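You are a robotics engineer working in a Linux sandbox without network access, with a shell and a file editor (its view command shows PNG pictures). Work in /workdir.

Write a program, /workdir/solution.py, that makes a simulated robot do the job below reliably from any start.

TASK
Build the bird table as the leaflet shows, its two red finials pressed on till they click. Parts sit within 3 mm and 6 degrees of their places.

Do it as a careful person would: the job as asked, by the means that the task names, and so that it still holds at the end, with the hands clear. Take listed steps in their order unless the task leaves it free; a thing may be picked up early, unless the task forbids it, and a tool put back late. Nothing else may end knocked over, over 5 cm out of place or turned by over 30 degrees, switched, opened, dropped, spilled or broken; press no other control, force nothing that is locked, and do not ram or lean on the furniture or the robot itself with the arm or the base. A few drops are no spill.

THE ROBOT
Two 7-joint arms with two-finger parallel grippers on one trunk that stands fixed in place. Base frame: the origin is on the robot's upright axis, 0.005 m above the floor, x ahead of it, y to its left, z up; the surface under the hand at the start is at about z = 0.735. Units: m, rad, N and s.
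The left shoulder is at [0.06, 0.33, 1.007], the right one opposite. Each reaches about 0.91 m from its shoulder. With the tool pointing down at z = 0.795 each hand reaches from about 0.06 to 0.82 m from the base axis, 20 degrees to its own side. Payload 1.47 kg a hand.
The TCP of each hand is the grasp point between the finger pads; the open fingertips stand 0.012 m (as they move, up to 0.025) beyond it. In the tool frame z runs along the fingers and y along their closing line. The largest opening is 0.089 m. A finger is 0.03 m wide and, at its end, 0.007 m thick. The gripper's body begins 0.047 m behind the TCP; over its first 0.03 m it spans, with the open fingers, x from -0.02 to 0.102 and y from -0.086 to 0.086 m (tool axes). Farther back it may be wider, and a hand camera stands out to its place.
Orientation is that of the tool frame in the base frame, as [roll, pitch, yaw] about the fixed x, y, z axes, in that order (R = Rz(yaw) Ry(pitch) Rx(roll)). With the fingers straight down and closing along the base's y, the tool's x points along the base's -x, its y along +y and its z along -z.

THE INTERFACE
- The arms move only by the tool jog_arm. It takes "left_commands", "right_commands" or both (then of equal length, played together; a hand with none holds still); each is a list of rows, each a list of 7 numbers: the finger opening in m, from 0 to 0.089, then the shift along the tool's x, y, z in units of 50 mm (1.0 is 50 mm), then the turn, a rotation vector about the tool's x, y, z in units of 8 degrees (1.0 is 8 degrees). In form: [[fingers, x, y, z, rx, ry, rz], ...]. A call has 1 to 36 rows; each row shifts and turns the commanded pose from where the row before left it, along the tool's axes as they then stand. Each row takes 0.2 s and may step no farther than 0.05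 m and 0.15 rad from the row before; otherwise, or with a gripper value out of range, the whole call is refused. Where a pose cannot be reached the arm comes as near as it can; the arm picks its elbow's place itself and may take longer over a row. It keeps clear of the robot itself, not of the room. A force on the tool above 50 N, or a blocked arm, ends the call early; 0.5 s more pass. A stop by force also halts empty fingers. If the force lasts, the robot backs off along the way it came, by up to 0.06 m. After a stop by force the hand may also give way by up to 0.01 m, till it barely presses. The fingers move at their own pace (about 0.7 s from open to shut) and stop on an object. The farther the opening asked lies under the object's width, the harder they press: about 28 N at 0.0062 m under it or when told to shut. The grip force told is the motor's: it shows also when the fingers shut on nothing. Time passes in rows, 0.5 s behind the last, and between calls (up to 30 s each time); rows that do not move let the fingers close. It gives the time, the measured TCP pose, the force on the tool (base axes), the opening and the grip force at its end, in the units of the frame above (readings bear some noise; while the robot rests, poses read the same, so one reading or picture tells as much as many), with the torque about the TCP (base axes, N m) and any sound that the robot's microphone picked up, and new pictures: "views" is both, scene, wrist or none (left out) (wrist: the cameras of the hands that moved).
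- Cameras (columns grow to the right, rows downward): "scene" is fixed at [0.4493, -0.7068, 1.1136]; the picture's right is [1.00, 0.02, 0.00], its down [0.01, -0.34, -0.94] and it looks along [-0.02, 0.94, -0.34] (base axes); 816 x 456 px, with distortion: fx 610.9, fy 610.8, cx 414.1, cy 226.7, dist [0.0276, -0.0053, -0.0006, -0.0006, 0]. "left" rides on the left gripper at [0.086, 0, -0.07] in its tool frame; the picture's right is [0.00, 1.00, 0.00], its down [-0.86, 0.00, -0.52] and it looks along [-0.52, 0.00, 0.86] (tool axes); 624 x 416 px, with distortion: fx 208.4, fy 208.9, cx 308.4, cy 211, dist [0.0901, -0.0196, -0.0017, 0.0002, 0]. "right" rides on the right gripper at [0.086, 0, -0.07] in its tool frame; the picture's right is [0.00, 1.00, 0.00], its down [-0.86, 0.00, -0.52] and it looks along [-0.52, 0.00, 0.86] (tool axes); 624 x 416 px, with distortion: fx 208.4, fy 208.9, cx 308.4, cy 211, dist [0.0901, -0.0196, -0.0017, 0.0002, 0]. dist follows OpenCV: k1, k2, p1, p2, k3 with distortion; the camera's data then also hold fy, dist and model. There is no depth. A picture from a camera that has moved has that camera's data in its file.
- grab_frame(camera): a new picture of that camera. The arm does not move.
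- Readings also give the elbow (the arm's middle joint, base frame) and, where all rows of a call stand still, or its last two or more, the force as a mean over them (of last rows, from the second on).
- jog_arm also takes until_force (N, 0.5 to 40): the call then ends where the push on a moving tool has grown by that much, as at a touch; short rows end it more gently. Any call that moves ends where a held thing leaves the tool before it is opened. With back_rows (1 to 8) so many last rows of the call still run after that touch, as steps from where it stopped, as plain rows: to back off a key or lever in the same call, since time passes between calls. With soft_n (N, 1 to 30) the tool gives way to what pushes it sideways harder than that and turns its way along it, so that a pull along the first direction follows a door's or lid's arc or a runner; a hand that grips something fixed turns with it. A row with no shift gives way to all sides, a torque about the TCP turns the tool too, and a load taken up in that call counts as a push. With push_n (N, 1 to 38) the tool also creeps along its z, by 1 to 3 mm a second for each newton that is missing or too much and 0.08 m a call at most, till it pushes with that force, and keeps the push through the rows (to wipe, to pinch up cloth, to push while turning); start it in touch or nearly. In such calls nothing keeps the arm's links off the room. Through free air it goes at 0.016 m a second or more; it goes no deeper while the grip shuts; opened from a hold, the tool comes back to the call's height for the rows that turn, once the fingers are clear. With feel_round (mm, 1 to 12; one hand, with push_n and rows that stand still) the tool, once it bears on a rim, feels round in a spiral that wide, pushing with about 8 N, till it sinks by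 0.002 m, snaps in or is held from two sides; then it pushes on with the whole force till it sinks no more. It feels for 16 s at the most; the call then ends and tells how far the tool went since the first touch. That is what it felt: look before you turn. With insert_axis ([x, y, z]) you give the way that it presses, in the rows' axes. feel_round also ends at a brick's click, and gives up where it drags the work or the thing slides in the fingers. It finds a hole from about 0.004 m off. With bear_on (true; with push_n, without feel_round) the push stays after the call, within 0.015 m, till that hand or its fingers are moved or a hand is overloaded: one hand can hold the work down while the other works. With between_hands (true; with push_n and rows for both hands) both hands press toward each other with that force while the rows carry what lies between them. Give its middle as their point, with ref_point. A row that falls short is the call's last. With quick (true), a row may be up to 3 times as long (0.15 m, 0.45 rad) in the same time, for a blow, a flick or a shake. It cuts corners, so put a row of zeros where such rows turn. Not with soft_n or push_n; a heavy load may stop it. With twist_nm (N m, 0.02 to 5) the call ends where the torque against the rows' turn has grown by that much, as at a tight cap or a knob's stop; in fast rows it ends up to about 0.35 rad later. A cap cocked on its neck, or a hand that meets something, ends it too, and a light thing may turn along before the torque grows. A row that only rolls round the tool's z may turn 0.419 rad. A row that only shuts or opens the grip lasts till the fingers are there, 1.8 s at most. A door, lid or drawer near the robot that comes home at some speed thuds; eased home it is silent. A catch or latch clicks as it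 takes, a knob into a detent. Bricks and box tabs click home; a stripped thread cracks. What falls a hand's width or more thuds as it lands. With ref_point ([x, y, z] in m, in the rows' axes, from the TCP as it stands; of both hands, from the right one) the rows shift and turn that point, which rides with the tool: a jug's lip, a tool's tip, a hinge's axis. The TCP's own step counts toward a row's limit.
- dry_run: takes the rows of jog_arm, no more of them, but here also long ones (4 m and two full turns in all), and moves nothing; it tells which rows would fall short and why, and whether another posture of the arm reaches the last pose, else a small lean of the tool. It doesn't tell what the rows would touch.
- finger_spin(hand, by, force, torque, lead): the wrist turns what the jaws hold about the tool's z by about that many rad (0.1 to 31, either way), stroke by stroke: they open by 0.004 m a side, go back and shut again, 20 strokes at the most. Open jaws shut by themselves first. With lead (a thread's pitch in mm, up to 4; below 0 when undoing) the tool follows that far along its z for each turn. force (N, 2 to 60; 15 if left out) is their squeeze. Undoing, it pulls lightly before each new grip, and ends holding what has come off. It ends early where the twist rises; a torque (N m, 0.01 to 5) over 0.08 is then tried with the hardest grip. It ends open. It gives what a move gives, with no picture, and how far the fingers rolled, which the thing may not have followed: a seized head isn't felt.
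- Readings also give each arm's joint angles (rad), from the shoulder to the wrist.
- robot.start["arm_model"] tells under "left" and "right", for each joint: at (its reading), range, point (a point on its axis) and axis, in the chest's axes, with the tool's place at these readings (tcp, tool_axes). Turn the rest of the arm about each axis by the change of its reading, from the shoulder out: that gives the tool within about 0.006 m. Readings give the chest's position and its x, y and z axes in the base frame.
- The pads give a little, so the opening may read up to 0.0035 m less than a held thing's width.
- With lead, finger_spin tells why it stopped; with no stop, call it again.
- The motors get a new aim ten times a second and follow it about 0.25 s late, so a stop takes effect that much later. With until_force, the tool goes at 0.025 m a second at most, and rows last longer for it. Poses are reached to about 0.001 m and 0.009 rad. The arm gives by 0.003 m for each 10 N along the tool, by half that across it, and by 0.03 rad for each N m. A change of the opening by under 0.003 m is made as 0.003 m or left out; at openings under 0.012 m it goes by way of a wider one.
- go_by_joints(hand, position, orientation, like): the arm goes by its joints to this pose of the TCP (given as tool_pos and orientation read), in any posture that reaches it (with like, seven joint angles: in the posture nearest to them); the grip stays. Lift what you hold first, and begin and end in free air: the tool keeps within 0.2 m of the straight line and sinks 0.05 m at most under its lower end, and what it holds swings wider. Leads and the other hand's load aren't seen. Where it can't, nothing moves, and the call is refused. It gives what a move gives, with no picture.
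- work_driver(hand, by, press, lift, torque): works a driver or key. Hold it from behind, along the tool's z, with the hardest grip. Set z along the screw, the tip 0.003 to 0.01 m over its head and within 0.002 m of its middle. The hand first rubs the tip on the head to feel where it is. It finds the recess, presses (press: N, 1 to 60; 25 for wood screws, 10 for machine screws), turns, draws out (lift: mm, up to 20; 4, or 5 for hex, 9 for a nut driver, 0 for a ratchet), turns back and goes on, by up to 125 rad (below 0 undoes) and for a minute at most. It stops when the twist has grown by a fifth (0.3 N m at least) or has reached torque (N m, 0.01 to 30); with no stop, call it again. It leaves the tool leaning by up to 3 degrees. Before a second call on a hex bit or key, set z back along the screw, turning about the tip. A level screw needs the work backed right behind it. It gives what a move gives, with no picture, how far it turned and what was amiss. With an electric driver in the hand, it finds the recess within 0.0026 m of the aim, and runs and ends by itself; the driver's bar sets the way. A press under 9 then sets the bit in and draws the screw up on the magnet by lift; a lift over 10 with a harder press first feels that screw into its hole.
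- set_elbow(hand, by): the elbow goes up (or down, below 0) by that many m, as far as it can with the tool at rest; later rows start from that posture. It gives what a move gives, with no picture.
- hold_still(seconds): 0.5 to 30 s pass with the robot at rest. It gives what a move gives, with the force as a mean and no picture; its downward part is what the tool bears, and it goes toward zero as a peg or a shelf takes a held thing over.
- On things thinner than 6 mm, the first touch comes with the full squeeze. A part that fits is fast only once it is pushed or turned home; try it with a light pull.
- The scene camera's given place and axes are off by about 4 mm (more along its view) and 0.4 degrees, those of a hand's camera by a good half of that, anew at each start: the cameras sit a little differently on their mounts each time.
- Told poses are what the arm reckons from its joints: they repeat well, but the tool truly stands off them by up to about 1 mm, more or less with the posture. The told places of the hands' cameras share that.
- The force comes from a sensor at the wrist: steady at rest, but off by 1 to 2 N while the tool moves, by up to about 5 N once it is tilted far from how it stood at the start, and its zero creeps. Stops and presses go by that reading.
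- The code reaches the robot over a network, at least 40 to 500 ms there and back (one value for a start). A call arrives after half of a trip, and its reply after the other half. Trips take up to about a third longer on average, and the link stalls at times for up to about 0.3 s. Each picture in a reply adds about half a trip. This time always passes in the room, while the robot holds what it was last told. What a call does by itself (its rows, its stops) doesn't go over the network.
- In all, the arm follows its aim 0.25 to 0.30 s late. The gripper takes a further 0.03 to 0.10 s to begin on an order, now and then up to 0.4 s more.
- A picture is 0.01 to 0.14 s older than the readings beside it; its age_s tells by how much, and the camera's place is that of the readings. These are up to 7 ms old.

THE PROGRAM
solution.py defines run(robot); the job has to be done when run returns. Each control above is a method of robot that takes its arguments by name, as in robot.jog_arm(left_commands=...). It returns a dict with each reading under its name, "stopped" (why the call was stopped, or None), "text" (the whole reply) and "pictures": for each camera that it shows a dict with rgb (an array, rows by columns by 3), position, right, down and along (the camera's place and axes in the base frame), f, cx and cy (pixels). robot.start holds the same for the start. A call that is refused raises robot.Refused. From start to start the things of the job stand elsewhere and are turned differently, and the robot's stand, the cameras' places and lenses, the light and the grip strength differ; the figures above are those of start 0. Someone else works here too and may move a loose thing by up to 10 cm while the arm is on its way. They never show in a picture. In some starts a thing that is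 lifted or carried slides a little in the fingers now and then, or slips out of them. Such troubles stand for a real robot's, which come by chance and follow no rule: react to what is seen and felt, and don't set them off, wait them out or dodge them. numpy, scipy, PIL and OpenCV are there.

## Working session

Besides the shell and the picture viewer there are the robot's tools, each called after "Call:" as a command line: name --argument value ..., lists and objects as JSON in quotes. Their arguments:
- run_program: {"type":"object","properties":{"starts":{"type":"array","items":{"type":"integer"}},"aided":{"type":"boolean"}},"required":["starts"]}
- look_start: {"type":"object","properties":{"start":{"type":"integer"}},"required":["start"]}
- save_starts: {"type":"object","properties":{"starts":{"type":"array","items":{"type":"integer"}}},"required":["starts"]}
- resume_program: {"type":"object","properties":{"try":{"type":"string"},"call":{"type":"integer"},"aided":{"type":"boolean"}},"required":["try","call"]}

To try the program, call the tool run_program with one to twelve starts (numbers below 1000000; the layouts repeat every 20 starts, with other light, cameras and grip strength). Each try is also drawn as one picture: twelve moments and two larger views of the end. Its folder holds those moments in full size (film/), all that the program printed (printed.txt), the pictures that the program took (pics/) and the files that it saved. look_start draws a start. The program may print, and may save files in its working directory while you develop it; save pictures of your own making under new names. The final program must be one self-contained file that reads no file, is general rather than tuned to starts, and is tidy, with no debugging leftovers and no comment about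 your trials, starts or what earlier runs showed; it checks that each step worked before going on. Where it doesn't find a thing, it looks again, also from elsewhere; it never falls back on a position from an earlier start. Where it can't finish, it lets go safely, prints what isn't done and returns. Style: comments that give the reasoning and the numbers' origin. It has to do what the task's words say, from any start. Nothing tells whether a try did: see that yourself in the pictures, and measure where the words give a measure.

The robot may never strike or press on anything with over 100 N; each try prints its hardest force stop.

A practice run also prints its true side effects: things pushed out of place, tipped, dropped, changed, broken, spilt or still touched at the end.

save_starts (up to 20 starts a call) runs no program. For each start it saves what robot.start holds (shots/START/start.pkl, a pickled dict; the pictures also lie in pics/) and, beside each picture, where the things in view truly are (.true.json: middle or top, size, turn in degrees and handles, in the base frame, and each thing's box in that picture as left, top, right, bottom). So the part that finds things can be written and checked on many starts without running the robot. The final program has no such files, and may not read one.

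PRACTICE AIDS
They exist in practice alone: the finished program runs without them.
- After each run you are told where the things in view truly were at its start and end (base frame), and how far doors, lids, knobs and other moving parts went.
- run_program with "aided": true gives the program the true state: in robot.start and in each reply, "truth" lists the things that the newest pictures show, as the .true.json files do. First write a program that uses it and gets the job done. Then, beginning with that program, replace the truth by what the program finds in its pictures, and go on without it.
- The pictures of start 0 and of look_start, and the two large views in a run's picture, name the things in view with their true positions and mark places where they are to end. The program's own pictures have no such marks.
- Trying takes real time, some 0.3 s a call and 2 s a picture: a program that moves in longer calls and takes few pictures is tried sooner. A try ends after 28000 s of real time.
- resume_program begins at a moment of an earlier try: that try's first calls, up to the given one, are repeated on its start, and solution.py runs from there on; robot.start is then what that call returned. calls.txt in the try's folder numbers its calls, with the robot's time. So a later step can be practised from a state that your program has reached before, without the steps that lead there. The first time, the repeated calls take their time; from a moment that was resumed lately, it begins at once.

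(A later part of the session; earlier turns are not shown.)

```bash
cd /workdir/dev; cat src/60_bench.py
```

```text
# ----------------------------------------------------------------------------
# The bench: what is on it, and moving about over it
# ----------------------------------------------------------------------------

TABLE_TOP = ((0.2, -0.7), (1.1, 0.95))  # all that the hands reach, and the leaflet behind it


class Bench:
    """Where everything is believed to be. built starts with the floor, which carries the rest."""

    def __init__(self, rig):
        self.rig = rig
        self.fixtures, self.loose, self.built = [], [], []
        self.table = 0.735  # as stated, until it has been measured

    @property
    def bodies(self):
        return self.fixtures + self.loose + self.built

    @property
    def scenery(self):
        return self.bodies + [arm.held for arm in self.rig.arms if arm.held]

    @property
    def well_lit(self):
        """The built parts, save those in the roof's shade."""
        return [body for body in self.built if body.shape in (PANEL, CAP, FINIAL)] or self.built

    @property
    def height(self):
        """How tall the bird table is so far."""
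        return max(body.corners[:, 2].max() for body in self.built) - self.table

    def goal(self, place):
        return self.built[0].T @ place.T

    def occupant(self, place, bodies):
        """The part that sits in a place, a little closer than the 3 mm allowed, or None."""
        goal = Body(place.shape, self.goal(place))
        leeway = CATCH if place.shape is FINIAL else 0
        return next((body for body in bodies if body.shape is place.shape
                     and norm(body.centre - goal.centre) < 2.3 * MM + leeway
                     and body.shape.apart(body.T, goal.T) < 4.5 * MM + leeway), None)

    def mates(self, place):
        """The built parts that take the part of this place."""
        goal = Body(place.shape, self.goal(place))
        return [body for body in self.built
                if body.shape is place.mate and body.gap_to(goal, 2 * MM) < 2 * MM]

    def lacking(self, shape, belief=0):
        """How many parts of this shape are unaccounted for, or not believed in so much."""
        return (sum(place.shape is shape for place in PLACES)
                - sum(body.shape is shape and body.belief >= belief for body in self.scenery))

    def clearance(self, body, enough, bodies=None):
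        gaps = [body.gap_to(other, enough) for other in (self.bodies if bodies is None else bodies)]
        return min([enough, body.corners[:, 2].min() - self.table] + gaps)

    # -- moving ---------------------------------------------------------------

    def is_clear(self, arm, poses, margin):
        other = self.rig.other(arm)
        obstacles = self.bodies + other.load_at(other.T)
        return all(self.clearance(body, margin, obstacles) >= margin
                   for T in poses for body in arm.load_at(T))

    def drawn_in(self, arm, T, margin, near=None):
        """T, brought towards the shoulder till it is in reach and clear; None if it never is."""
        inward = unit((arm.kinematics.shoulder - T[:3, 3]) * (1, 1, 0))
        poses = np.array([shift(inward * way) @ T for way in np.arange(0, 0.25, 0.015)])
        joints, good = arm.kinematics.postures(poses, near)
        return next(((T, q) for T, q in zip(poses[good], joints[good])
                     if self.is_clear(arm, [T], margin)), None)

    def make_way_for(self, arm):
        other = self.rig.other(arm)
        if not other.held:
            self.park(other)

    def park(self, arm):
        if not np.allclose(arm.aim, arm.waiting_pose):
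            self.cross(arm, arm.waiting_pose)

    def travel(self, arm, target):
        self.make_way_for(arm)
        self.cross(arm, target)

    def cross(self, arm, target):
        """Go up, across and down to target, no higher than the things on the way demand."""
        rises = (0, 0.025, 0.05, 0.08, 0.12, 0.16, 0.21, 0.27, 0.34)
        # Room wanted on the way up, across and down; a hand that is in touch has to do without.
        margins = np.array([(6, 28, 6), (3, 17, 2), (-5, 17, 2)]) * MM
        for (leaving, passing, arriving), rise in itertools.product(margins, rises):
            height = min(arm.aim[2, 3], target[2, 3]) + rise
            ends = [self.drawn_in(arm, shift(Z * max(height - T[2, 3], 0)) @ T, passing + MM, near)
                    for T, near in ((arm.aim, arm.joints), (target, None))]
            if not all(ends):
                continue
            (up, first), (over, last) = ends
            arc = arm.kinematics.chain(np.linspace(first, last, 30))[0]
            chord = arc.copy()  # the robot only promises to keep near this line
            chord[:, :3, 3] = np.linspace(up[:3, 3], over[:3, 3], len(arc))
            if (self.is_clear(arm, stations(arm.aim, up, 8)[1:], leaving)
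                    and self.is_clear(arm, stations(target, over, 8)[1:], arriving)
                    and self.is_clear(arm, arc, passing) and self.is_clear(arm, chord, 5 * MM)):
                if not np.allclose(up, arm.aim):
                    arm.line(up)
                arm.swing(over, last)
                if not np.allclose(over, target):
                    arm.line(target)
                return
        raise Setback(f"the {arm.side} arm has no clear way")

    # -- looking --------------------------------------------------------------

    def look_from(self, arm, poses):
        """Yields a view from each of the tool poses, or from as near as the arm gets."""
        self.make_way_for(arm)
        for T in poses:
            stand = self.drawn_in(arm, T, 35 * MM)  # room for the fingers to open out of the view
            if not stand:
                continue
            try:
                self.cross(arm, stand[0])
            except Setback:
                if arm.held:
                    raise
                continue
            if not arm.held:
                arm.set_jaws(WIDE_OPEN)
            yield self.rig.view(arm.side)

    def look_round(self, point, skew=0):
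        """Four close views of a point. Their two slants also tell how the camera is mounted."""
        arm = min(self.rig.arms, key=lambda a: (not a.held, norm(a.kinematics.shoulder - point)))
        bearing = arm.kinematics.bearing(point) + skew
        views = list(self.look_from(arm, [
            pointing_down(point, bearing - yaw * DEG * arm.outward, pitch * DEG) @ shift(-0.21 * Z)
            for yaw, pitch in [(135, 35), (45, -15), (-45, -15), (-135, 35)]]))
        return views or [self.rig.view(arm.side)]

    def calibrate(self, views, reach):
        """Fit everything known together with the cameras' mounts."""
        fit(views, [resting(body) for body in self.bodies], self.bodies, reach, True)
        self.table = np.mean([body.T[2, 3] for body in self.built[:1] + self.fixtures[:2]])

    def find_large(self, views, shape, levels, patch=TABLE_TOP):
        found = search(views, shape, patch, [pose()], levels, self.bodies, 6)
        agreement, body = next(found, (0, None))
        log("found", round(agreement, 2), body and desc(body))  # dev
        if agreement < REFUTED:  # the cameras are not calibrated yet, so little is asked
            raise Setback(f"the {shape.name} is nowhere to be seen")
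        return body

    def ways_to_lie(self, shape, effort):
        """Turns and heights to search: as laid out (0), on any face (1), leaning or on top (2)."""
        levels = self.table + np.array([0, TRAY_HEIGHT, TRAY_HEIGHT + 6 * MM])  # rails, floor
        if effort == 0:
            return [(shape.rests[:2 if shape is FINIAL else 1], levels)]
        if effort == 1:
            return [(shape.rests, levels)]
        tops = np.unique(np.round([body.corners[:, 2].max() for body in self.loose + self.built], 2))
        leaning = [turn(axis * angle * DEG) @ rest for rest in shape.rests[:3]
                   for axis in (X, Y) for angle in (-36, -18, 18, 36)]
        return [(shape.rests[:3], tops), (leaning, levels[:2])]

    def credit(self, views, body):
        """The strict support of a stray part, less if it floats or is sunk into something."""
        agreement, shown = support(views, [body], self.bodies, True)
        if shown < 0.4 or agreement < GONE or any(map(body.overlaps, self.bodies)):
            return 0.0
        gap = self.clearance(body, 0.01) / MM
        if body.shape in WITH_TENON and body.T[2, 2] > 0.9:
            gap = max(gap, 0)
        return agreement * np.interp(gap, (-8, -2, 3, 10), (0.5, 1, 1, 0.7))

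    def find_lean(self, views, body):
        """Fit a fallen part anew, tipped about one corner after another, as it may lean."""
        shape, dice = body.shape, np.random.default_rng(0)

        def fitted(T):
            trial = Body(shape, T)
            fit(views, [Freedom([trial], spread(4, 12))], self.bodies, 5)
            return self.credit(views, trial), trial.T

        first = best = self.credit(views, body), body.T
        for count in range(90):
            if best[0] > 0.75 or count > 30 and best[0] < REFUTED:
                break
            corner, axis = dice.choice(shape.corners), dice.choice([X, Y, Z, shape.axis])
            lever = norm(np.cross(shape.corners - corner, axis)).max()
            tipped = best[1] @ turn_about(corner, axis * dice.normal(0, 10 * MM) / lever)
            option = fitted(shift(Z * dice.normal(0, 2 * MM)) @ tipped)
            best = option if option[0] > best[0] else best
        body.belief, body.T = best if best[0] > first[0] + UNLIKELY / 2 else first
        if shape is PANEL and body.T[2, 2] < 0:  # its top has all the edges of its underside
            righted = max((fitted(body.T @ turn_about(4 * MM * Z, axis * np.pi)) for axis in (X, Y)),
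                          key=lambda option: option[0])
            if righted[0] > 0.65 * body.belief:
                body.T = righted[1]

    def find_parts(self, views, patch, effort):
        """Search for all that is lacking. Large parts first: small outlines fit within theirs."""
        for shape in sorted(HOLDS, key=lambda shape: -shape.radius):
            for rests, levels in self.ways_to_lie(shape, effort):
                wanted = self.lacking(shape, CONVINCING)
                plain = [view.without(self.scenery) for view in views if wanted]
                found = search(plain, shape, patch, rests, levels, self.bodies, strict=effort > 0)
                for agreement, body in itertools.islice(found, wanted and wanted + effort):
                    before = agreement  # dev
                    if effort:
                        self.find_lean(plain, body)
                        agreement = body.belief
                    log("found", effort, round(agreement, 2), desc(body), round(before, 2))  # dev
                    if agreement > (REFUTED + 0.05 if effort else CONVINCING - 0.05):
                        self.admit(body)
                    if not self.lacking(shape, CONVINCING):
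                        break

    def admit(self, body):
        """Take a find for real. Doubtful ones stand only till a better one turns up."""
        self.loose.append(body)
        if self.lacking(body.shape) < 0:
            rivals = [other for other in self.loose if other.shape is body.shape]
            self.loose.remove(min(rivals, key=lambda other: other.belief))

    def fit_out(self, trays, shape, landmarks):
        """The tray that has these rails and racks, told by the parts along its -y edge."""
        centres = [body.centre for body in self.loose if body.shape in landmarks]
        if not centres:
            raise Setback(f"the {shape.name} is nowhere to be seen")
        poses = [tray.T @ twin for tray in trays for twin in BARE_TRAY.twins]
        return Body(shape, min(poses, key=lambda T: np.median(norm(moved(T, -0.12 * Y) - centres))))

    def survey(self, skew):
        """Find the large things from high up, then the parts from close to the trays."""
        self.fixtures, self.loose, self.built = [], [], []
        wide = [self.rig.view(camera) for camera in self.rig.mounts]
        for arm, spots in zip(self.rig.arms, [(0.25, 0.55), (0.0, -0.25)]):
            yaw = skew - 90 * DEG * arm.outward
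            wide += self.look_from(
                arm, [pointing_down((0.52, y, CLEAR_HEIGHT), yaw, 10 * DEG) for y in spots])
        self.built.append(self.find_large(wide, FLOOR, self.table + np.arange(-8, 17, 8) * MM))
        self.calibrate(wide, 4)
        behind = ((self.built[0].centre[0] + 0.15, TABLE_TOP[0][1]), TABLE_TOP[1])
        for shape, patch in ((BARE_TRAY, TABLE_TOP), (BARE_TRAY, TABLE_TOP), (LEAFLET, behind)):
            self.fixtures.append(self.find_large(wide, shape, [self.table], patch))
        trays = sorted(self.fixtures[:2], key=lambda tray: tray.centre[1])
        close = [view for tray in trays for view in self.look_round(tray.centre, skew)]
        self.calibrate(wide + close, 8)
        for effort in (0, 0, 1):  # the parts found sharpen the calibration, and that the search
            self.find_parts(wide[:1] + close, patch_round([t.centre for t in trays], 0.28), effort)
            self.calibrate(wide + close, 3)
        self.fixtures[:2] = [self.fit_out(trays, *kind) for kind in TRAYS.items()]
        self.fixtures[2].shape = LEAFLET_STAND
        log("table", self.table, {k: m / spread(1, 1) for k, m in self.rig.mounts.items()})  # dev
        log("supports", np.array([support(close, [body], self.bodies)[0] for body in self.loose]))  # dev

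    # -- keeping up to date ---------------------------------------------------

    def follow_floor(self, views):
        """Refine the place of all that is built, and tell whether it is still about there."""
        freedom = Freedom(self.built, spread((3, 3, 0.1), (0.03, 0.03, 2)))
        fit(views, [freedom], self.scenery, 6)
        agreement, shown = support(views, self.well_lit, self.scenery)
        log("  floor", freedom.step / spread(1, 1), round(agreement, 2), round(shown, 1))  # dev
        return agreement > CONVINCING - 0.05 or shown < 0.3

    def find_floor(self):
        """Look for the floor round its last place, and move all that is built along with it."""
        floor, others = self.built[0], self.fixtures + self.loose
        views = self.look_round(floor.centre + Z * 0.03)
        found = next(search(views, FLOOR, patch_round(floor.centre, 0.15), [pose()], [self.table],
                            others, 6), (0, floor))[1]
        log("FLOOR SEARCH", desc(found))  # dev
        # Its middle may be hidden, and its outline alone is the same either way round.
        options = [[Body(body.shape, T @ inverse(floor.T) @ body.T) for body in self.built]
                   for T in (floor.T, found.T, found.T @ HALF_TURN)]
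        self.built = max(options, key=lambda built: support(views, built, built + others)[0])
        self.follow_floor(views)

    def knocked_off(self, views):
        """The built parts that are plainly not in their places."""
        seen = {body: support(views, [body], self.scenery) for body in self.well_lit}
        return [body for body, (agreement, shown) in seen.items()
                if agreement < GONE and shown > 1.5 and body.shape is not FLOOR]

    def review(self, spot, skew, effort):
        """Look round a spot, forget what is not there, and search for what is lacking."""
        point = np.r_[spot[:2], self.table + 0.02]
        if effort == 2 and norm(point - self.built[0].centre) < 0.2:
            point[2] += 0.6 * self.height
        views = self.look_round(point, skew)
        if not self.follow_floor(views):
            self.find_floor()
        for body in self.knocked_off(views):
            log("GONE", desc(body))  # dev
            self.built.remove(body)
        for body in list(self.loose):
            trial, others = Body(body.shape, body.T), [b for b in self.scenery if b is not body]
            fit(views, [resting(trial)], others, 4)
            agreement, shown = support(views, [trial], others)
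            if shown > 1.2 and agreement < 0.5: log("  review", round(agreement, 2), round(shown, 1), desc(body))  # dev
            if shown > 1.2 and agreement < CONVINCING - 0.05:
                self.loose.remove(body)
            elif shown > 1.2:
                body.T = trial.T
                body.belief = max(body.belief, support(views, [body], others, True)[0])
        for place in PLACES:  # a part may have dropped into its place, or onto it
            if self.lacking(place.shape) and self.mates(place):
                agreement, shown, body = self.seating(views, place)
                plain = [view.without(self.bodies, [body]) for view in views]
                body.belief = support(plain, [body], self.bodies, True)[0] + UNLIKELY
                if agreement > 0.4: log("  belief", round(body.belief, 2))  # dev
                if (min(agreement, body.belief) > CONVINCING and shown > 0.4
                        and not any(map(body.overlaps, self.bodies))):
                    self.loose.append(body)
        self.find_parts(views, patch_round(point, 0.22), effort)

    def hunt(self, shape, near, skew):
        """Find the parts of a shape that are lacking: round a point, then all over the table."""
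        spots = [np.array([x, y]) for x in (0.38, 0.66) for y in np.arange(-0.4, 0.7, 0.26)]
        spots = sorted(spots + [near[:2]], key=lambda spot: norm(spot - near[:2]))
        for some, effort in itertools.product((spots[:1], spots[1:4], spots[4:]), (1, 2)):
            for spot in some:
                if self.lacking(shape, CONVINCING if len(some) < 4 else 0):
                    self.review(spot, skew * effort, effort)

    def confirm(self, views, part):
        """Refine a part's place before the fingers close on it, and check that it is there."""
        # Two views on the way down give its height, on which the arms differ by a millimetre or so.
        tilt = 0.05 if part.shape.is_round else 0.3
        height = 0.1 if len(views) == 1 else 0.7
        others = [body for body in self.bodies if body is not part]
        before = part.centre  # dev
        fit(views, [Freedom([part], spread((2, 2, height), (tilt, tilt, 3)))], others, 5)
        agreement = support(views, [part], others)[0]
        # A long part that was slid along itself still fits fairly, so look for a better fit.
        rest, level = turn_onto(part.T[2, :3], Z), part.corners[:, 2].min()
        better, rival = next(search(views[-1:], part.shape, patch_round(part.centre, 0.11), [rest],
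                                    [level], others), (0, part))
        log("  confirm", round(agreement, 2), (part.centre - before) / MM, "rival", round(better, 2), round(part.shape.apart(part.T, rival.T) / MM))  # dev
        slid = (better > max(support(views[-1:], [part], others)[0], CONVINCING) + 0.05
                and part.shape.apart(part.T, rival.T) > 7 * MM and part.gap_to(rival, MM) < MM)
        if slid or agreement < REFUTED:
            if part in self.loose:
                self.loose.remove(part)
            raise Mishap(f"the {part.shape.name} has been moved")

    def locate(self, place, views):
        """Where a part has to go, going by the very parts that take it."""
        goal, mates = Body(place.shape, self.goal(place)), self.mates(place)
        copies = [Body(mate.shape, mate.T) for mate in mates]
        freedom = Freedom(copies, spread((1, 1, 0.3), (0.1, 0.1, 0.5)), shift(goal.centre))
        fit(views, [freedom], copies + [body for body in self.scenery if body not in mates], 3)
        log("  mates", len(mates), freedom.step / spread(1, 1))  # dev
        return copies[0].T @ inverse(mates[0].T) @ goal.T

    def seating(self, views, place):
        """The likeliest way in which a part sits at a place: its support, views of it, and it."""
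        # It may be seated, stand on the rim or on a ledge, or have only one end in.
        shape, goal = place.shape, self.goal(place)
        starts = [(0, pose())]
        for rise in {place.depth, 6 * MM}:
            starts.append((UNLIKELY, shift(Z * rise)))
            for axis in [Y, -Y] + [X, -X] * (shape is DISH):
                tilt = turn_about(shape.centre, axis * rise / shape.radius / 1.8)
                starts.append((UNLIKELY, shift(Z * rise / 2) @ tilt))
        options = []
        for handicap, T in starts:
            body = Body(shape, goal @ T)
            fit(views, [Freedom([body], spread(1, 0.7))], self.bodies, 4)
            agreement, shown = support(views, [body], self.bodies)
            options.append((agreement - handicap, shown, body))
        best = max(options, key=lambda option: option[0])  # dev
        if best[1] > 0.3: log("  SITS", shape.name, np.array([o[0] for o in options]), round(best[1], 1), round(shape.apart(best[2].T, goal) / MM, 1), (moved(inverse(goal), best[2].centre) - shape.centre) / MM)  # dev
        return max(options, key=lambda option: option[0])

    def inspect(self, arm, place):
        """See how a part that was just let go sits: from where the hand is, and from the side."""
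        centre = moved(self.goal(place), place.shape.centre)
        yaw = np.arctan2(arm.T[0, 1], -arm.T[1, 1])
        sides = np.array([pointing_down(centre, yaw + angle * DEG, -10 * DEG) @ shift(-0.13 * Z)
                          for angle in (90, -90, 50, -50, 130, -130)])
        sides = sides[np.argsort(arm.kinematics.strain(sides), kind="stable")]
        views = [self.rig.view(arm.side), *itertools.islice(self.look_from(arm, sides), 1)]
        self.follow_floor(views)
        log("  built", np.array([support(views, [b], self.bodies) for b in self.built]).T.round(1).tolist())  # dev
        agreement, _, body = self.seating(views, place)
        if agreement < REFUTED + 0.05:
            raise Setback(f"the {place.shape.name} did not stay in its place")
        self.loose.append(body)
        for other in self.knocked_off(views):
            raise Mishap(f"the {other.shape.name} is no longer in its place")

    def check_over(self):
        """Look round the finished bird table, whose roof has had to bear the pressing."""
        views = self.look_round(np.mean([body.centre for body in self.well_lit], 0))
        self.follow_floor(views)
        log("  FINAL", np.array([support(views, [b], self.bodies) for b in self.built]).T.round(1).tolist())  # dev
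        for body in self.knocked_off(views):
            self.built.remove(body)
            raise Setback(f"the {body.shape.name} is no longer in its place")
```

```bash
cd /workdir/dev; cat src/70_plan.py; cat lg.sh ev.sh
```

```text
# ----------------------------------------------------------------------------
# Choosing hands and grips
# ----------------------------------------------------------------------------

# Where a hold's point may lie on the 30 mm pad: so far off its middle, and from its tip.
# The spots near the corners let a slanted hand take a low part.
PAD_SPOTS = [(0, 12), (0, 8), (0, 5.5), (0, 3.5)] + [
    (side * aside, deep) for side in (-1, 1)
    for aside, deep in [(7, 8), (9.5, 5.5), (7, 3.5), (9.5, 4), (11.5, 3.5)]]
MOST_LEAN = 62 * DEG  # beyond it the wrist would be on the table
HOVER = 0.055         # the fingers wait so far back, which clears even a post's tenon
RELAY_COST, HANDOVER_COST = 2.0, 5.0  # on a scale where a hand that leans 30 degrees costs 1

# One carry: the tool is at start @ grip when it takes the part, at goal @ grip when it lets go.
# One of no width drags the part along under the shut fingertips.
Carry = collections.namedtuple("Carry", "cost arm part grip width opening start goal")
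# One carry, or two that meet in the air; a final route ends in the bird table.
Route = collections.namedtuple("Route", "cost carries final")


def cheapest(options):
    return min(filter(None, options), key=lambda option: option.cost, default=None)


def way_out(T):
    """The direction in which a part leaves its seat: its own z, unless it lies on its side."""
    return T[:3, 2] * np.sign(T[2, 2]) if abs(T[2, 2]) > 0.8 else Z


def lean_cost(tools):
    lean = np.arccos(np.clip(-tools[..., 2, 2], -1, 1))
    return np.where(lean < MOST_LEAN, (lean / (30 * DEG)) ** 2, np.inf)


def approach(tool, opening):
    """The open gripper at a tool pose and on its way there."""
    shape = gripper_shape(round(opening / MM))
    return [Body(shape, tool @ shift(-Z * back)) for back in (0, 0.02, 0.04)]


def berth_cost(bench, tool):
    """The housing's shape is only roughly known, so it gives the bird table a wide berth."""
    housings = [Body(HOUSING, shift(Z * rise) @ tool @ shift(-Z * back))
                for rise in (0, 0.04) for back in (0, HOVER)]
    room = min(housing.gap_to(body, 22 * MM) for housing in housings for body in bench.built)
    return np.interp(room / MM, (2, 8, 22), (12, 3.5, 0)) if room > 2 * MM else np.inf


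@functools.lru_cache(maxsize=None)
def grips_of(shape):
    """Tool poses in the part's frame for each hold, slant and pad spot; their widths and costs."""
    grips = []
    for (point, axis, width, cost), slant in itertools.product(HOLDS[shape], range(0, 360, 15)):
        frame = shift(np.multiply(point, MM)) @ turn_onto(Y, axis) @ turn(Y * slant * DEG)
        grips += [(frame @ shift((aside * MM, 0, deep * MM - fingertip(width * MM))),
                   width * MM, cost + 5 / deep + abs(aside) / 50) for aside, deep in PAD_SPOTS]
    return [np.array(column) for column in zip(*grips)]


class Stance:
    """What each grip would cost one arm, for a part at one pose or any that looks the same."""

    def __init__(self, bench, arm, part, T):
        if part.shape.is_round:  # its holds close along y, so that is made level
            T = T @ turn(Z * np.arctan2(T[2, 1], T[2, 0]))
        self.bench, self.arm, self.part = bench, arm, part
        self.obstacles = [body for body in bench.bodies if body is not part] + [Body(part.shape, T)]
        self.grips, self.widths, self.own_costs = grips_of(part.shape)
        self.poses = T @ np.array(part.shape.twins)
        self.openings = {}
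        tools = self.poses @ self.grips[:, None]
        self.costs = lean_cost(tools)
        underside = self.obstacles[-1].corners[:, 2].min()
        for width in set(self.widths):  # no bit of the hand may be as low as that
            these = (self.widths == width)[:, None] & (self.costs < np.inf)
            heights = tools[these, 2, :3] @ gripper_shape(round(width / MM)).corners.T
            room = heights.min(1) + tools[these, 2, 3] - underside
            self.costs[these] += np.where(room > 1.2 * MM, 0, np.inf)
        # The pad spots lie so close together that the first one tells the reach for all.
        asked = self.costs.reshape(-1, len(PAD_SPOTS), len(self.poses)).min(1) < np.inf
        strain = np.zeros(asked.shape)
        if asked.any():
            first = tools[::len(PAD_SPOTS)][asked]
            strain[asked] = arm.kinematics.strain(shift(Z * 0.015) @ first)
            for beyond in (first @ shift(-Z * HOVER), shift(way_out(T) * 0.045) @ first):
                strain[asked] += np.where(arm.kinematics.postures(beyond)[1], 0, np.inf)
        self.costs += np.repeat(strain, len(PAD_SPOTS), 0) + arm.blame(tools)

    def confirm(self, grip):
        """Add the cost of crowding to a grip's best pose. It is slow, so it is done on demand."""
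        key = grip, self.costs[grip].argmin()
        if key in self.openings:
            return True
        tool, cost = self.poses[key[1]] @ self.grips[grip], np.inf
        for slack, extra in ((10 * MM, 0), (4 * MM, 1.5)):
            self.openings[key] = self.widths[grip] + slack
            rooms = (self.bench.clearance(body, 4 * MM, self.obstacles)
                     for body in approach(tool, self.openings[key]))
            room = next(rooms)
            if room > 1.2 * MM and min(rooms) > 1.2 * MM:
                cost = extra + (4 - room / MM) / 4 + berth_cost(self.bench, tool)
                break
        self.costs[key] += cost
        return False


def best_carry(start, goal, whim=0):
    """The cheapest grip that suits two stances, or None. whim is added to the grips' costs."""
    while True:
        costs = start.costs.min(1) + goal.costs.min(1) + start.own_costs
        grip = (costs + whim).argmin()
        if costs[grip] == np.inf:
            return None
        if start.confirm(grip) and goal.confirm(grip):
            first, last = start.costs[grip].argmin(), goal.costs[grip].argmin()
            opening = min(start.openings[grip, first], goal.openings[grip, last])
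            return Carry(costs[grip], start.arm, start.part, start.grips[grip], start.widths[grip],
                         opening, start.poses[first], goal.poses[last])


def meeting_pose(bench, give, take, twin):
    """(cost, pose) of a part in the air at which both hands have their grips, or None."""
    grips = give.grip, twin @ take.grip
    giving, taking = approach(grips[0], give.opening), approach(grips[1], take.opening)
    pairs = [(giving[0], body) for body in taking] + [(taking[0], body) for body in giving]
    if any(one.gap_to(other, 5 * MM) < 5 * MM for one, other in pairs):
        return None
    # The line between the wrists runs across the robot, so each arm keeps to its own side.
    across = unit((grips[1] - grips[0])[:3, 2]) * give.arm.outward
    facing = turn_onto(across, Y) @ shift(-give.part.shape.centre)
    poses = np.array([shift((0.48, y, bench.table + height)) @ turn(Z * yaw * DEG)
                      @ turn(Y * pitch * DEG) @ facing
                      for y in (-0.12, 0.12) for height in (0.15, 0.22, 0.3)
                      for yaw in (-30, 0, 30) for pitch in range(0, 360, 30)])
    poses = poses[np.maximum(*((poses @ grip)[:, 2, 2] for grip in grips)) < 0.1]
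    costs = 5 * (poses[:, 2, 3] - bench.table)  # the lower, the less harm in a fall
    for carry, grip in zip((give, take), grips):
        costs += carry.arm.kinematics.strain(poses @ grip) + 1 + (poses @ grip)[:, 2, 2]
    bodies = giving + taking + [Body(give.part.shape, pose())]
    return next(((costs[i], poses[i]) for i in np.argsort(costs) if costs[i] < np.inf and all(
        bench.clearance(Body(body.shape, poses[i] @ body.T), 0.03) >= 0.03 for body in bodies)), None)


def best_handover(start, goal):
    """Two carries that pass a part from hand to hand, which can turn it any way up; or None."""
    # There are millions of pairs of grips, so a sample is drawn that favours the cheap ones.
    dice, twins = np.random.default_rng(len(goal.arm.failures)), start.part.shape.twins
    samples, routes = [], []
    for _ in range(150):
        give, take = (best_carry(stance, stance, -dice.gumbel(size=len(stance.grips)))
                      for stance in (start, goal))
        if not (give and take):
            return None
        samples.append((give.cost / 2 + take.cost, give, take, twins[dice.integers(len(twins))]))
    for cost, give, take, twin in sorted(samples, key=lambda sample: sample[0]):
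        meeting = len(routes) < 4 and meeting_pose(start.bench, give, take, twin)
        if meeting:
            carries = [give._replace(goal=meeting[1]), take._replace(start=meeting[1] @ twin)]
            routes.append(Route(cost + meeting[0] / 3, carries, False))
    return cheapest(routes)


def free_spots(bench, part, rest, near):
    """Poses in which a part could be put down: near some points, but away from the bird table."""
    shape = part.shape
    others = [body for body in bench.bodies if body is not part]
    # The table's own edges are not known, but it does extend between the things on it.
    walls = ConvexHull(np.vstack([body.corners[:, :2] for body in bench.fixtures])).equations
    grid = np.mgrid[0.36:0.75:0.03, -0.3:0.6:0.03].reshape(2, -1).T
    costs = np.max([norm(grid - point[:2]) for point in near], 0)
    berth = FLOOR.radius + 0.6 * bench.height
    costs += 2 * np.maximum(berth - norm(grid - bench.built[0].centre[:2]), 0)
    lying = rest @ shift(-shape.centre)
    lying[2, 3] -= moved(lying, shape.skin)[:, 2].min()
    yaws = np.arange(0, max(shape.yaw_period(rest[2, :3]) - 0.1, 0.1), 30 * DEG)
    for spot, yaw in itertools.product(grid[np.argsort(costs)], yaws):
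        body = Body(shape, shift(np.r_[spot, bench.table]) @ turn(Z * yaw) @ lying)
        feet = np.c_[body.corners[:, :2], np.full(len(shape.corners), bench.table + 5 * MM)]
        if any(tray.distance(feet).max() < -4 * MM for tray in bench.fixtures[:2]):
            body.T[2, 3] += TRAY_HEIGHT
        # Raised a little, it must be as far from all else as from what it would stand on.
        if (feet[:, :2] @ walls[:, :2].T + walls[:, 2]).max() < -0.02 and all(
                bench.clearance(Body(shape, shift(Z * rise) @ body.T), rise, others) > rise - 2 * MM
                for rise in (4 * MM, 20 * MM)):
            yield body.T


def stopovers(bench, part):
    """Yields both arms' stances at free spots: with the part upright, then lying as it does."""
    shape = part.shape
    rests = [rest for rest in shape.rests if shape not in WITH_TENON or abs(rest[2, 2]) < 0.9]
    ups = part.T[2, :3] @ np.array(shape.twins)[:, :3, :3]
    shoulders = [arm.kinematics.shoulder for arm in bench.rig.arms]
    for i in sorted({0, np.argmax([max(ups @ rest[2, :3]) for rest in rests])}):
        for T in itertools.islice(free_spots(bench, part, rests[i], shoulders), 24):
            yield [Stance(bench, arm, part, T) for arm in bench.rig.arms]


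def best_route(bench, parts, goal):
    """The first leg of the best way to bring one of the parts to a goal, or None.

    If no hand can both take a part and set it in with ease, the part is put down where, and
    turned how, a second carry becomes easy. Where one hand cannot do that, two do.
    """
    arms = bench.rig.arms
    starts = {part: [Stance(bench, arm, part, part.T) for arm in arms] for part in parts}
    goals = {part: [Stance(bench, arm, part, goal) for arm in arms] for part in parts}
    direct = cheapest(cheapest(map(best_carry, starts[part], goals[part])) for part in parts)
    routes = [direct and Route(direct.cost, [direct], True)]
    if direct and direct.cost < 2 * RELAY_COST:
        return routes[0]
    easiest = cheapest(best_carry(start, start) for part in parts for start in starts[part])
    if not easiest:
        return None
    starts, goals = starts[easiest.part], goals[easiest.part]
    onwards = [[], []]  # for each arm: (cost from there on, stance) of spots that it can serve
    for stops in stopovers(bench, easiest.part):
        second = cheapest(map(best_carry, stops, goals))
        for start, stop, onward in zip(starts, stops, onwards) if second else []:
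            first = best_carry(start, stop)
            if first:  # a put-down needs little accuracy, so an awkward one counts less
                routes.append(Route(first.cost / 3 + second.cost + RELAY_COST, [first], False))
            elif not onward and best_carry(stop, stop):
                onward.append((second.cost + RELAY_COST, stop))
        if len(routes) > 16:
            break
    for start, last, onward in zip(starts[::-1], goals, onwards):
        for further, end in [(0, last)] + onward:
            if not any(route and route.cost < further + HANDOVER_COST + 1 for route in routes):
                route = best_handover(start, end)
                routes.append(route and Route(route.cost + further + HANDOVER_COST, route.carries,
                                              end is last))
    return cheapest(routes)


def make_room(bench, parts):
    """A route that takes the first of the parts that can be moved to a free spot, or None."""
    for part in parts:
        starts = [Stance(bench, arm, part, part.T) for arm in bench.rig.arms]
        for stops in stopovers(bench, part) if cheapest(map(best_carry, starts, starts)) else []:
            carry = cheapest(map(best_carry, starts, stops))
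            if carry and part.shape.apart(carry.start, carry.goal) > 0.03:
                return Route(carry.cost, [carry], False)
    return None


def fingertips_on(point):
    """Tool poses, upright or leaning, in which the shut fingers bear on a point."""
    leans = [pose()] + [turn(turn(Z * side * DEG)[:3, 0] * lean * DEG)
                        for lean in (15, 30, 42) for side in range(0, 360, 45)]
    tools = np.array([shift(point) @ lean @ pointing_down((0, 0, 0), yaw * DEG)
                      for lean in leans for yaw in range(0, 360, 30)])
    lowest = np.clip(-20 * tools[:, 2, :3], -1, 1) * (0.015, 0.007, fingertip(0))  # of the pads
    return tools @ np.array([shift(-corner) for corner in lowest])


def laid_flat(bench, shape, T):
    """The pose that a part takes up at T once it no longer leans on anything."""
    ups = [rest[2, :3] @ twin[:3, :3] for rest in shape.rests for twin in shape.twins]
    up = T[:3, :3] @ max(ups, key=lambda up: T[2, :3] @ up)
    centre = moved(T, shape.centre)
    T = shift(centre) @ turn_onto(up, Z) @ shift(-centre) @ T
    foot = np.r_[centre[:2], bench.table + 5 * MM][None]
    level = bench.table + TRAY_HEIGHT * any(tray.distance(foot) < 0 for tray in bench.fixtures[:2])
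    return shift(Z * (level - moved(T, shape.skin)[:, 2].min())) @ T


def best_drag(bench, part, way):
    """The carry that drags a part by so much, or None."""
    others = [body for body in bench.bodies if body is not part]
    plumb = part.centre + np.arange(0.06, -0.01, -MM)[:, None] * Z
    tools = fingertips_on(plumb[np.argmax(part.distance(plumb) < MM)])
    options = [(cost, arm, tool) for arm in bench.rig.arms for tool, cost in zip(
        tools, lean_cost(tools) + arm.blame(tools) + arm.kinematics.strain(tools)
        + arm.kinematics.strain(shift(way) @ tools)) if cost < np.inf]
    for cost, arm, tool in sorted(options, key=lambda option: option[0]):
        if all(bench.clearance(Body(gripper_shape(0), T), 2 * MM, others) >= 2 * MM
               and berth_cost(bench, T) < 4 for T in stations(tool, shift(way) @ tool, 6)):
            return Carry(cost, arm, part, inverse(part.T) @ tool, 0, 0, part.T, shift(way) @ part.T)
    return None


def drag_out(bench, part):
    """A route that drags a hemmed-in or leaning part to where a hand can take it, or None."""
    shape, others = part.shape, [body for body in bench.bodies if body is not part]
    axis = part.T[:3, :3] @ shape.axis
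    headings = [turn(Z * (np.arctan2(axis[1], axis[0]) + angle * DEG))[:3, 0]
                for angle in range(0, 360, 15)]
    routes = []
    for length in np.arange(0.02, 0.17, 0.02):
        headings = [heading for heading in headings if len(routes) < 8 and bench.clearance(
            Body(shape, shift(heading * length + 3 * MM * Z) @ part.T), MM, others) > -2 * MM]
        for heading in headings:
            T = laid_flat(bench, shape, shift(heading * length) @ part.T)
            if bench.clearance(Body(shape, shift(3 * MM * Z) @ T), MM, others) < MM:
                continue
            stances = [Stance(bench, arm, part, T) for arm in bench.rig.arms]
            onward = cheapest(map(best_carry, stances, stances))
            carry = onward and best_drag(bench, part, heading * (length + 0.01))  # the part lags
            if carry:
                routes.append(Route(carry.cost + onward.cost + 10 * length, [carry], False))
    return cheapest(routes)


def plan(bench, place):
    """The next route towards filling a place."""
    def near(bodies, margin):
        return [other for other in bench.loose if other not in bodies
                and any(body.gap_to(other, margin) < margin for body in bodies)]

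    goal = bench.goal(place)
    room = [Body(place.shape, goal @ shift(Z * rise)) for rise in (0, place.depth)]
    in_the_way = near(room, 4 * MM)
    parts = [body for body in in_the_way or bench.loose if body.shape is place.shape]
    neighbours, roomier = near(parts + room, 15 * MM), copy.copy(bench)
    roomier.loose = [body for body in bench.loose if body not in neighbours]
    route = ((len(in_the_way) < 2 and best_route(bench, parts, goal))
             or make_room(bench, in_the_way)
             or (neighbours and best_route(roomier, parts, goal) and make_room(bench, neighbours))
             or make_room(bench, parts)
             or cheapest(drag_out(bench, part) for part in in_the_way or parts)
             or make_room(bench, neighbours))
    if not route:
        raise Setback(f"no way was found to bring the {place.shape.name} to its place")
    return route


#!/bin/bash
# lg.sh run from to
awk -F'[][]' -v a=$2 -v b=$3 '$2>=a && $2<=b' /workdir/runs/$1/log.txt | tr -s ' ' | sed 's/\[ /[/g; s/ \]/]/g' | cut -c1-170
#!/bin/bash
# ev.sh run : only the notable events
grep -E "PLAN|SLID|SETBACK|TAPS|REFUSED|STOPPED|HEARD|Error|touched|wall [0-9]|DROPPED|UPRIGHT|GAVE|FLOOR" /workdir/runs/$1/log.txt | tr -s ' ' | sed "s/\[ /[/g; s/ \]/]/g; s/\.0\([],]\)/\1/g; s/[',]//g" | cut -c1-${2:-130}
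```

```bash
cd /workdir/dev; cat src/25_kit.py; cat rec.py
```

```text
# ----------------------------------------------------------------------------
# The kit. Sizes are in mm, measured on the parts in close pictures.
# A part's origin is the middle of the face it stands on when built, x along its length.
# ----------------------------------------------------------------------------

UPRIGHT = turn(X * 90 * DEG)   # for outlines drawn in x and z
HALF_TURN = turn(Z * 180 * DEG)
ROOF_PITCH = 28 * DEG
TRAY_HEIGHT = 11.1 * MM
CATCH = 3 * MM                 # a finial stands so high on its catch till it is pressed


def add_dowel(shape, height, frame):
    shape.turned([(3.45, 0), (3.45, height - 1.2), (2.5, height)], [2], frame)


def floor_shape():
    shape = Shape("floor", "wood").block(200, 150, 18)
    for side in (-1, 1):
        shape.hole((80 * side, 55, 18), 10).hole((80 * side, -55, 18), 10)
        shape.groove((0, 64 * side, 18), 124.4, 8.3).groove((89 * side, 0, 18), 8.3, 74.4)
    return shape.hole((-30, 0, 18), 49.7).hole((38, 0, 18), 7.8)


def gable_shape():
    outline = [(-70, 0), (70, 0), (70, 9.7), (7.3, 43), (7.3, 27.7),
               (-7.3, 27.7), (-7.3, 43), (-70, 9.7)]
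    shape = Shape("gable", "wood", [Z])
    shape.prism(outline, 18, UPRIGHT, [(0, 1, 2, 4, 5, 7), (2, 3, 4), (5, 6, 7)])
    for side in (-1, 1):
        add_dowel(shape, 15, shift((49.6 * side, 0, 20.6)) @ turn(Y * side * ROOF_PITCH))
        shape.hole((55 * side, 0, 0), 10.6, -Z)
    return shape


def ridge_shape():
    right = [(70.5, 0), (70.5, 6.1), (89.5, 6.1), (89.5, 0), (104, 0), (104, 30)]
    outline = right + [(-x, z) for x, z in right[::-1]]
    shape = Shape("ridge beam", "wood", [Z])
    shape.prism(outline, 14, UPRIGHT, [(0, 1, 10, 11), (2, 3, 4, 5), (6, 7, 8, 9), (2, 5, 6, 9)])
    for side in (-1, 1):
        add_dowel(shape, 23, shift((60 * side, 0, 30)))
    return shape


def drilled_board(name, colour, size, hole_x, diameter, flips=(X, Y, Z)):
    shape = Shape(name, colour, flips).block(*size)
    for x in (-hole_x, hole_x):
        shape.hole((x, 0, size[2]), diameter).hole((x, 0, 0), diameter, -Z)
    return shape


def panel_shape():
    shape = drilled_board("roof panel", "green", (216, 92, 8), 80, 8.1, flips=())
    for x in (-56, 0, 56):
        shape.block(13.6, 73.4, 11.8, (x, -9, 8))  # the battens run out at the eaves, -y
    return shape


def post_shape():
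    lower = [(10, 0), (10, 15.5), (7.8, 19.5), (9.7, 23), (7.5, 28), (9.5, 41)]
    upper = [(radius, 90 - height) for radius, height in lower[::-1]]
    profile = [(3.8, -14), (5, -12.5), (5, 0)] + lower + upper + [(5, 90), (5, 114.5), (3.8, 116)]
    return Shape("post", "wood", is_round=True).turned(profile, [0, 1, 3, 14, 17])


def small_parts_tray():
    shape = Shape("tray of small parts", "grey").block(329.6, 299.6, 11.1)
    shape.block(27.5, 27.5, 14, (40, -120, 11.1))  # the peg's stand
    for x, y, gap, length in [(-143, 72, 7.5, 74), (-100, 72, 7.5, 74), (-143, -65, 7.5, 44),
                              (-100, -65, 7.5, 44), (143, 36, 10.5, 104)]:
        for side in (-1, 1):
            shape.block(4, length, 5, (x + side * gap, y, 11.1))  # rails beside thin parts
    return shape


def roof_tray():
    shape = Shape("tray of roof parts", "grey").block(329.6, 299.6, 11.1)
    shape.block(240, 30, 15, (-15, -126, 11.1))  # the posts' rack
    return shape.block(48, 8, 6, (112, -46, 11.1)).block(48, 8, 6, (112, 114, 11.1))


def leaflet_shape():
    leaning = turn(X * 60 * DEG)
    return Shape("leaflet", "grey").prism([(-210, 0), (210, 0), (210, 305), (-210, 305)], 3, leaning)


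FLOOR = floor_shape()
LONG_SLAT = Shape("long slat", "wood", [X, Y, Z]).block(123.6, 7.9, 29.9)
SHORT_SLAT = Shape("short slat", "wood", [X, Y, Z]).block(73.6, 7.9, 29.9)
DISH = Shape("seed dish", "blue", is_round=True).turned(
    [(23, 0), (23.8, 7.5), (26.85, 25.1), (26, 26.1)], [0, 2])
PEG = Shape("apple peg", "wood", is_round=True).turned(
    [(2.6, -13), (3.7, -10), (3.7, 0), (7.95, 0.8), (7.95, 15.7), (5.2, 20.3), (4.9, 45.5),
     (1.9, 58)], [0, 3, 4, 7])
POST = post_shape()
BEAM = drilled_board("wall plate", "wood", (192, 18, 16), 80, 10.4)
GABLE = gable_shape()
RIDGE = ridge_shape()
PANEL = panel_shape()
CAP = drilled_board("ridge cap", "white", (215.6, 36, 12), 60, 8.1)
FINIAL = Shape("finial", "red", is_round=True).turned(
    [(8.8, 0.4), (8.8, 12.9), (5.2, 15)], [0, 1]).knob((0, 0, 23.2), 8.35)
BARE_TRAY = Shape("tray", "grey", [Z]).block(329.6, 299.6, 11.1)
TRAYS = {small_parts_tray(): (PEG, DISH, FINIAL), roof_tray(): (POST,)}  # with their landmarks
LEAFLET = leaflet_shape()
LEAFLET_STAND = Shape("leaflet's stand", "grey").prism(
    [(-2, 0), (165, 0), (165, 264), (151, 264)], 420, turn(Z * 90 * DEG) @ UPRIGHT)


def holds_along(spots, y, z, axis, width):
    """Holds at spots along a bar, and at their mirror images. Off the middle it pivots sooner."""
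    return [((x, y, z), axis, width, abs(x) / 30) for x in sorted({*spots, *np.negative(spots)})]


# Where a part may be held: a point that the pads cover, the line along which they close,
# the width there, and a cost. The holds along z are for parts that lie on their side.
HOLDS = {
    LONG_SLAT: holds_along((0, 45), 0, 24, Y, 7.9) + holds_along((0, 45), 2, 15, Z, 29.9),
    SHORT_SLAT: holds_along((0, 25), 0, 24, Y, 7.9) + holds_along((0, 25), 2, 15, Z, 29.9),
    BEAM: holds_along((0, 45, 80), 0, 10.5, Y, 18) + holds_along((0, 45, 80), 3, 8, Z, 16),
    GABLE: (holds_along((0,), 0, 22, Y, 18) + holds_along((40,), 0, 14, Y, 18)
            + holds_along((0,), 4, 21.5, Z, 43) + holds_along((0,), 4, 21.5, -Z, 43)),
    RIDGE: (holds_along((0, 40, 90), 0, 22, Y, 14)
            + holds_along((0, 35), 3, 15, Z, 30) + holds_along((0, 35), 3, 15, -Z, 30)),
    PANEL: holds_along((0, 56), 0, 15.3, X, 13.6) + holds_along((0, 56), 0, 15.3, -X, 13.6),
    CAP: holds_along((0, 40, 85), 0, 7.3, Y, 36) + holds_along((0, 45), 12, 6, Z, 12),
    DISH: [((0, 0, 23), Y, 53.6, 0), ((0, 0, 8), Y, 50.5, 9)],  # the second when upside down
    PEG: [((0, 0, 11), Y, 16, 0), ((0, 0, 38), Y, 9.9, 1)],
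    POST: [((0, 0, 80), Y, 20, 0), ((0, 0, 104), Y, 10, 2), ((0, 0, 10), Y, 20, 3)],
    FINIAL: [((0, 0, 7.5), Y, 17.8, 0), ((0, 0, 23.2), Y, 16.8, 2),
             ((0, 0, 16), Z, 31.3, 3), ((0, 0, 16), -Z, 31.3, 3)],
}
WITH_TENON = (PEG, POST)  # it is too narrow a foot to stand on

# A place in the bird table: the part's pose in the floor's frame, how far it is let in
# along its own z, and the kind of part that takes it.
Place = collections.namedtuple("Place", "shape T depth mate")


def places(shape, at, depth, mate, turned=pose(), paired=True):
    """A place, with its like half a turn round the floor."""
    first = shift(np.multiply(at, MM)) @ turned
    return [Place(shape, T, depth * MM, mate) for T in [first, HALF_TURN @ first][:1 + paired]]


CROSSWISE = turn(Z * 90 * DEG)
STEPS = [  # in the leaflet's order
    places(SHORT_SLAT, (89, 0, 10), 8, FLOOR, CROSSWISE),
    places(LONG_SLAT, (0, 64, 10), 8, FLOOR),
    places(PEG, (38, 0, 18), 13, FLOOR, paired=False),
    places(DISH, (-30, 0, 12), 6, FLOOR, paired=False),
    places(POST, (80, 55, 18), 14, FLOOR) + places(POST, (80, -55, 18), 14, FLOOR),
    places(BEAM, (0, 55, 108), 26, POST),
    places(GABLE, (80, 0, 124), 10, POST, CROSSWISE),
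    places(RIDGE, (0, 0, 145.8), 21, GABLE, paired=False),
    places(PANEL, (0, -49.6, 144.6), 15, GABLE, turn(X * ROOF_PITCH)),
    places(CAP, (0, 0, 175.8), 23, RIDGE, paired=False),
    places(FINIAL, (60, 0, 187.8), 11, RIDGE),
]
PLACES = [place for step in STEPS for place in step]


# ----------------------------------------------------------------------------
# The gripper
# ----------------------------------------------------------------------------

WIDE_OPEN = 0.089


def fingertip(opening):
    """How far the fingertips stand beyond the TCP: each finger swings on a 55 mm link."""
    return 0.0255 - 0.055 + np.sqrt(0.055 ** 2 - (opening / 2 - 0.009) ** 2)


def housing_shape():
    shape = Shape("gripper", "black")
    shape.prism([(-40, -150), (40, -150), (21, -47), (-21, -47)], 104, UPRIGHT)    # motor case
    shape.prism([(-56, -115), (-28, -115), (-28, -74), (-56, -74)], 36, UPRIGHT)   # plug
    shape.turned([(125, -310), (125, -195), (50, -194), (50, -150)], [])           # wrist
    return shape.prism([(34, -125), (88, -98), (105, -79), (92, -62), (72, -72), (34, -110)],
                       32, UPRIGHT)                                                # camera


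@functools.lru_cache(maxsize=None)
def gripper_shape(opening_mm):
    shape = housing_shape()
    pad, tip = opening_mm / 2, fingertip(opening_mm * MM) / MM
    for frame in (turn(Z * 90 * DEG) @ UPRIGHT, turn(Z * -90 * DEG) @ UPRIGHT):
        for outline, width in [([(0, -41), (7, -41), (7, 0), (0, 0)], 30),         # pad
                               ([(7, -41), (13, -41), (13, -8), (7, -8)], 15),     # its backing
                               ([(0, -60), (30, -78), (44, -72), (19, -36), (0, -36)], 28)]:
            shape.prism(np.add(outline, (pad, tip)), width, frame)
    return shape


HOUSING = housing_shape()


# ---- dev recorder -----------------------------------------------------------
import pickle as _pk, time as _tm, traceback as _tb
np.set_printoptions(precision=2,suppress=True,linewidth=200)
_LOG=None; _REC=None
def log(*a):
    print(f'[{_REC.n if _REC else 0}]',*a,file=_LOG,flush=True)
def desc(b): return f"{b.shape.name} {b.centre/MM} {Rotation.from_matrix(b.T[:3,:3]).as_euler('xyz',degrees=True)}"
def dump(bench,name):
    _pk.dump(dict(table=bench.table,mounts=bench.rig.mounts,n=_REC.n,aims=[(a.aim,a.jaws) for a in bench.rig.arms],**{k:[(b.shape.name,b.T) for b in getattr(bench,k)] for k in('fixtures','loose','built')}),open(f'{name}.pkl','wb'))
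class _Rec:
    def __init__(s,robot):
        s.r=robot; s.start=robot.start; s.Refused=robot.Refused; s.f=open('rec.pkl','wb'); s.n=0; s.put('start',{},robot.start); s.t=0
    def put(s,name,k,o):
        if isinstance(o,dict):
            o=dict(o); o['pictures']={c:{a:b for a,b in p.items() if a!='rgb'} for c,p in o.get('pictures',{}).items()}
        _pk.dump((name,k,o),s.f); s.f.flush()
    def __getattr__(s,name):
        def f(**k):
            s.n+=1; t=_tm.time()
            try: o=getattr(s.r,name)(**k)
            except s.Refused as e: s.put(name,k,str(e)); log('REFUSED',name,e); raise
            s.t+=_tm.time()-t
            s.put(name,k,o)
            if o.get('heard'): log('HEARD',o['heard'])
            if o.get('stopped') and 'until_force' not in k: log('STOPPED',o['stopped'])
            return o
        return f
_run=run
def run(robot):
    global _LOG,_REC
    _LOG=open('log.txt','w'); _REC=_Rec(robot); t=_tm.time()
    try: _run(_REC)
    except Exception as e: log(_tb.format_exc()); print('EXC',repr(e))
    finally: log('wall',round(_tm.time()-t),'in calls',round(_REC.t),'cpu',round(_tm.process_time()))
def resumed(robot,run_dir,name):
    "dev: a Builder in the state of a dump"
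    d='/workdir/runs/'+run_dir; now=robot.start
    f=open(d+'/rec.pkl','rb'); robot.start=_pk.load(f)[2]
    robot.f.seek(0); robot.f.truncate(); robot.put('start',{},{**robot.start,'pictures':{c:p for c,p in now.get('pictures',{}).items()}})
    B=Builder(robot); D=_pk.load(open(f'{d}/{name}.pkl','rb')); b=B.bench
    S={s.name:s for s in list(globals().values())+list(TRAYS) if isinstance(s,Shape)}
    for k in D['mounts']: B.rig.mounts[k][:]=D['mounts'][k]
    for k in('fixtures','loose','built'): setattr(b,k,[Body(S[n],T) for n,T in D[k]])
    b.table=D['table']
    for a,(aim,jaws) in zip(B.rig.arms,D['aims']): a.read(now); a.aim,a.jaws=aim,jaws
    return B
def note(**k):
    with open('notes.pkl','ab') as f: _pk.dump((_REC.n,k),f)
```

```bash
cd /workdir/dev; ./lg.sh 030_start101 185 225; echo; ./lg.sh 030_start105 158 200
```

```text
[185] PLAN long slat True 7.5 ('right', [0, 44], [-56.0, 24.0, 15.0]) ('left', [45, 0], [-0.0, 0.0, 37.0])
[193] confirm 0.61 [-1.09 0.3 -0.03] rival 0.72 7
[196] confirm 0.66 [-1.03 3.47 -2.59] rival 0.8 2
[197] STOPPED stopped in row 1 (right hand): the force on the tool passed its limit at 50 N (the readings are from after the stop); the commanded pose is now the measured
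[197] gripped -8.4 [-2.96 1.14 3.42 -0.3 -0.33 -0.7] [-0.6 -0.2 0.8]
[199] SETBACK the fingers missed the long slat
[208] floor [0.16 -0.68 -0.16 0.04 0.01 -0.02] 0.78 10.4
[208] PLAN long slat True 8.1 ('left', [4, 44], [-56.0, 24.0, 15.0]) ('right', [45, 0], [-0.0, 0.0, 37.0])
[213] confirm 0.82 [1.07 1.3 -0.07] rival 0.74 8
[216] touched [-0.18 -0.23 -2.55 -0.01 0.09 0.02] room 1.75 error -0.8
[218] confirm 0.85 [0.43 -0.07 -0.52] rival 0.64 10
[219] gripped 0.5 [0.01 -0.76 0.55 -0.2 0.01 0.06] [-0.6 0.4 0.1]
[221] in hand 0.77 [0.03 0.16 0. -0.08 -0.12 -0.31] loose 0.77 [-0. 0.17 0.64 -0.04 0.23 -0.32] 
[224] in hand 0.69 [-0.13 0.47 -0. -0.03 0.14 0.08] loose 0.74 [0.15 0.48 -0.98 -0.13 -0.34 0.08] 

[159] floor [1.05 -0.5 -0.12 -0.02 -0.01 -0.15] 0.56 10.0
[159] SITS long slat [0.72 0.61 0.63 0.63 0.63 0.66 0.63] 2.0 1.7 [1.16 0.14 -0.94]
[159] SITS long slat [0.34 0.42 0.28 0.35 0.36 0.25 0.34] 3.7 8.3 [-0.51 -0.93 7.67]
[159] found 1 0.69 long slat [411.67 205.74 750.87] [90.9 0.46 25.24] 0.69
[159] PLAN long slat True 7.6 ('right', [1, 52], [-56.0, 24.0, 15.0]) ('left', [52, 0], [-0.0, 0.0, 37.0])
[164] confirm 0.89 [2.24 -1.17 -0.03] rival 0.92 2
[167] confirm 0.91 [-1.03 -0.44 -1.86] rival 0.86 2
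[168] gripped -7.5 [-2.01 0.24 4.63 -0.33 -0.24 -0.1] [-0.3 -0.9 3.9]
[170] SETBACK the fingers missed the long slat
[180] REFUSED go_by_joints it found no way there; nothing moved
[181] REFUSED go_by_joints it found no way there; nothing moved
[181] floor [-1.81 0.28 -0.07 0.01 0. -0.1] 0.73 4.8
[181] review 0.49 3.0 long slat [412.88 204.13 748.98] [90.85 0.52 25.2]
[181] SETBACK no way was found to bring the long slat to its place
[189] floor [2.32 -0.31 -0.06 -0.01 -0.11 0.17] 0.6 8.2
[189] PLAN long slat True 8.0 ('right', [3, 44], [52.0, 24.0, 15.0]) ('left', [45, 0], [-0.0, 0.0, 37.0])
[193] confirm 0.8 [0.48 -0.3 0.] rival 0.81 1
[196] touched [-0.28 0.07 -1.14 0.24 -0.25 -0.1] room 1.75 error 0.6
[198] confirm 0.75 [0.08 -0.12 -0.13] rival 0.76 1
[199] gripped 0.1 [-0.41 0.15 0.53 -0.06 -0.2 -0.24] [-0.2 -0.3 -0.1]
```

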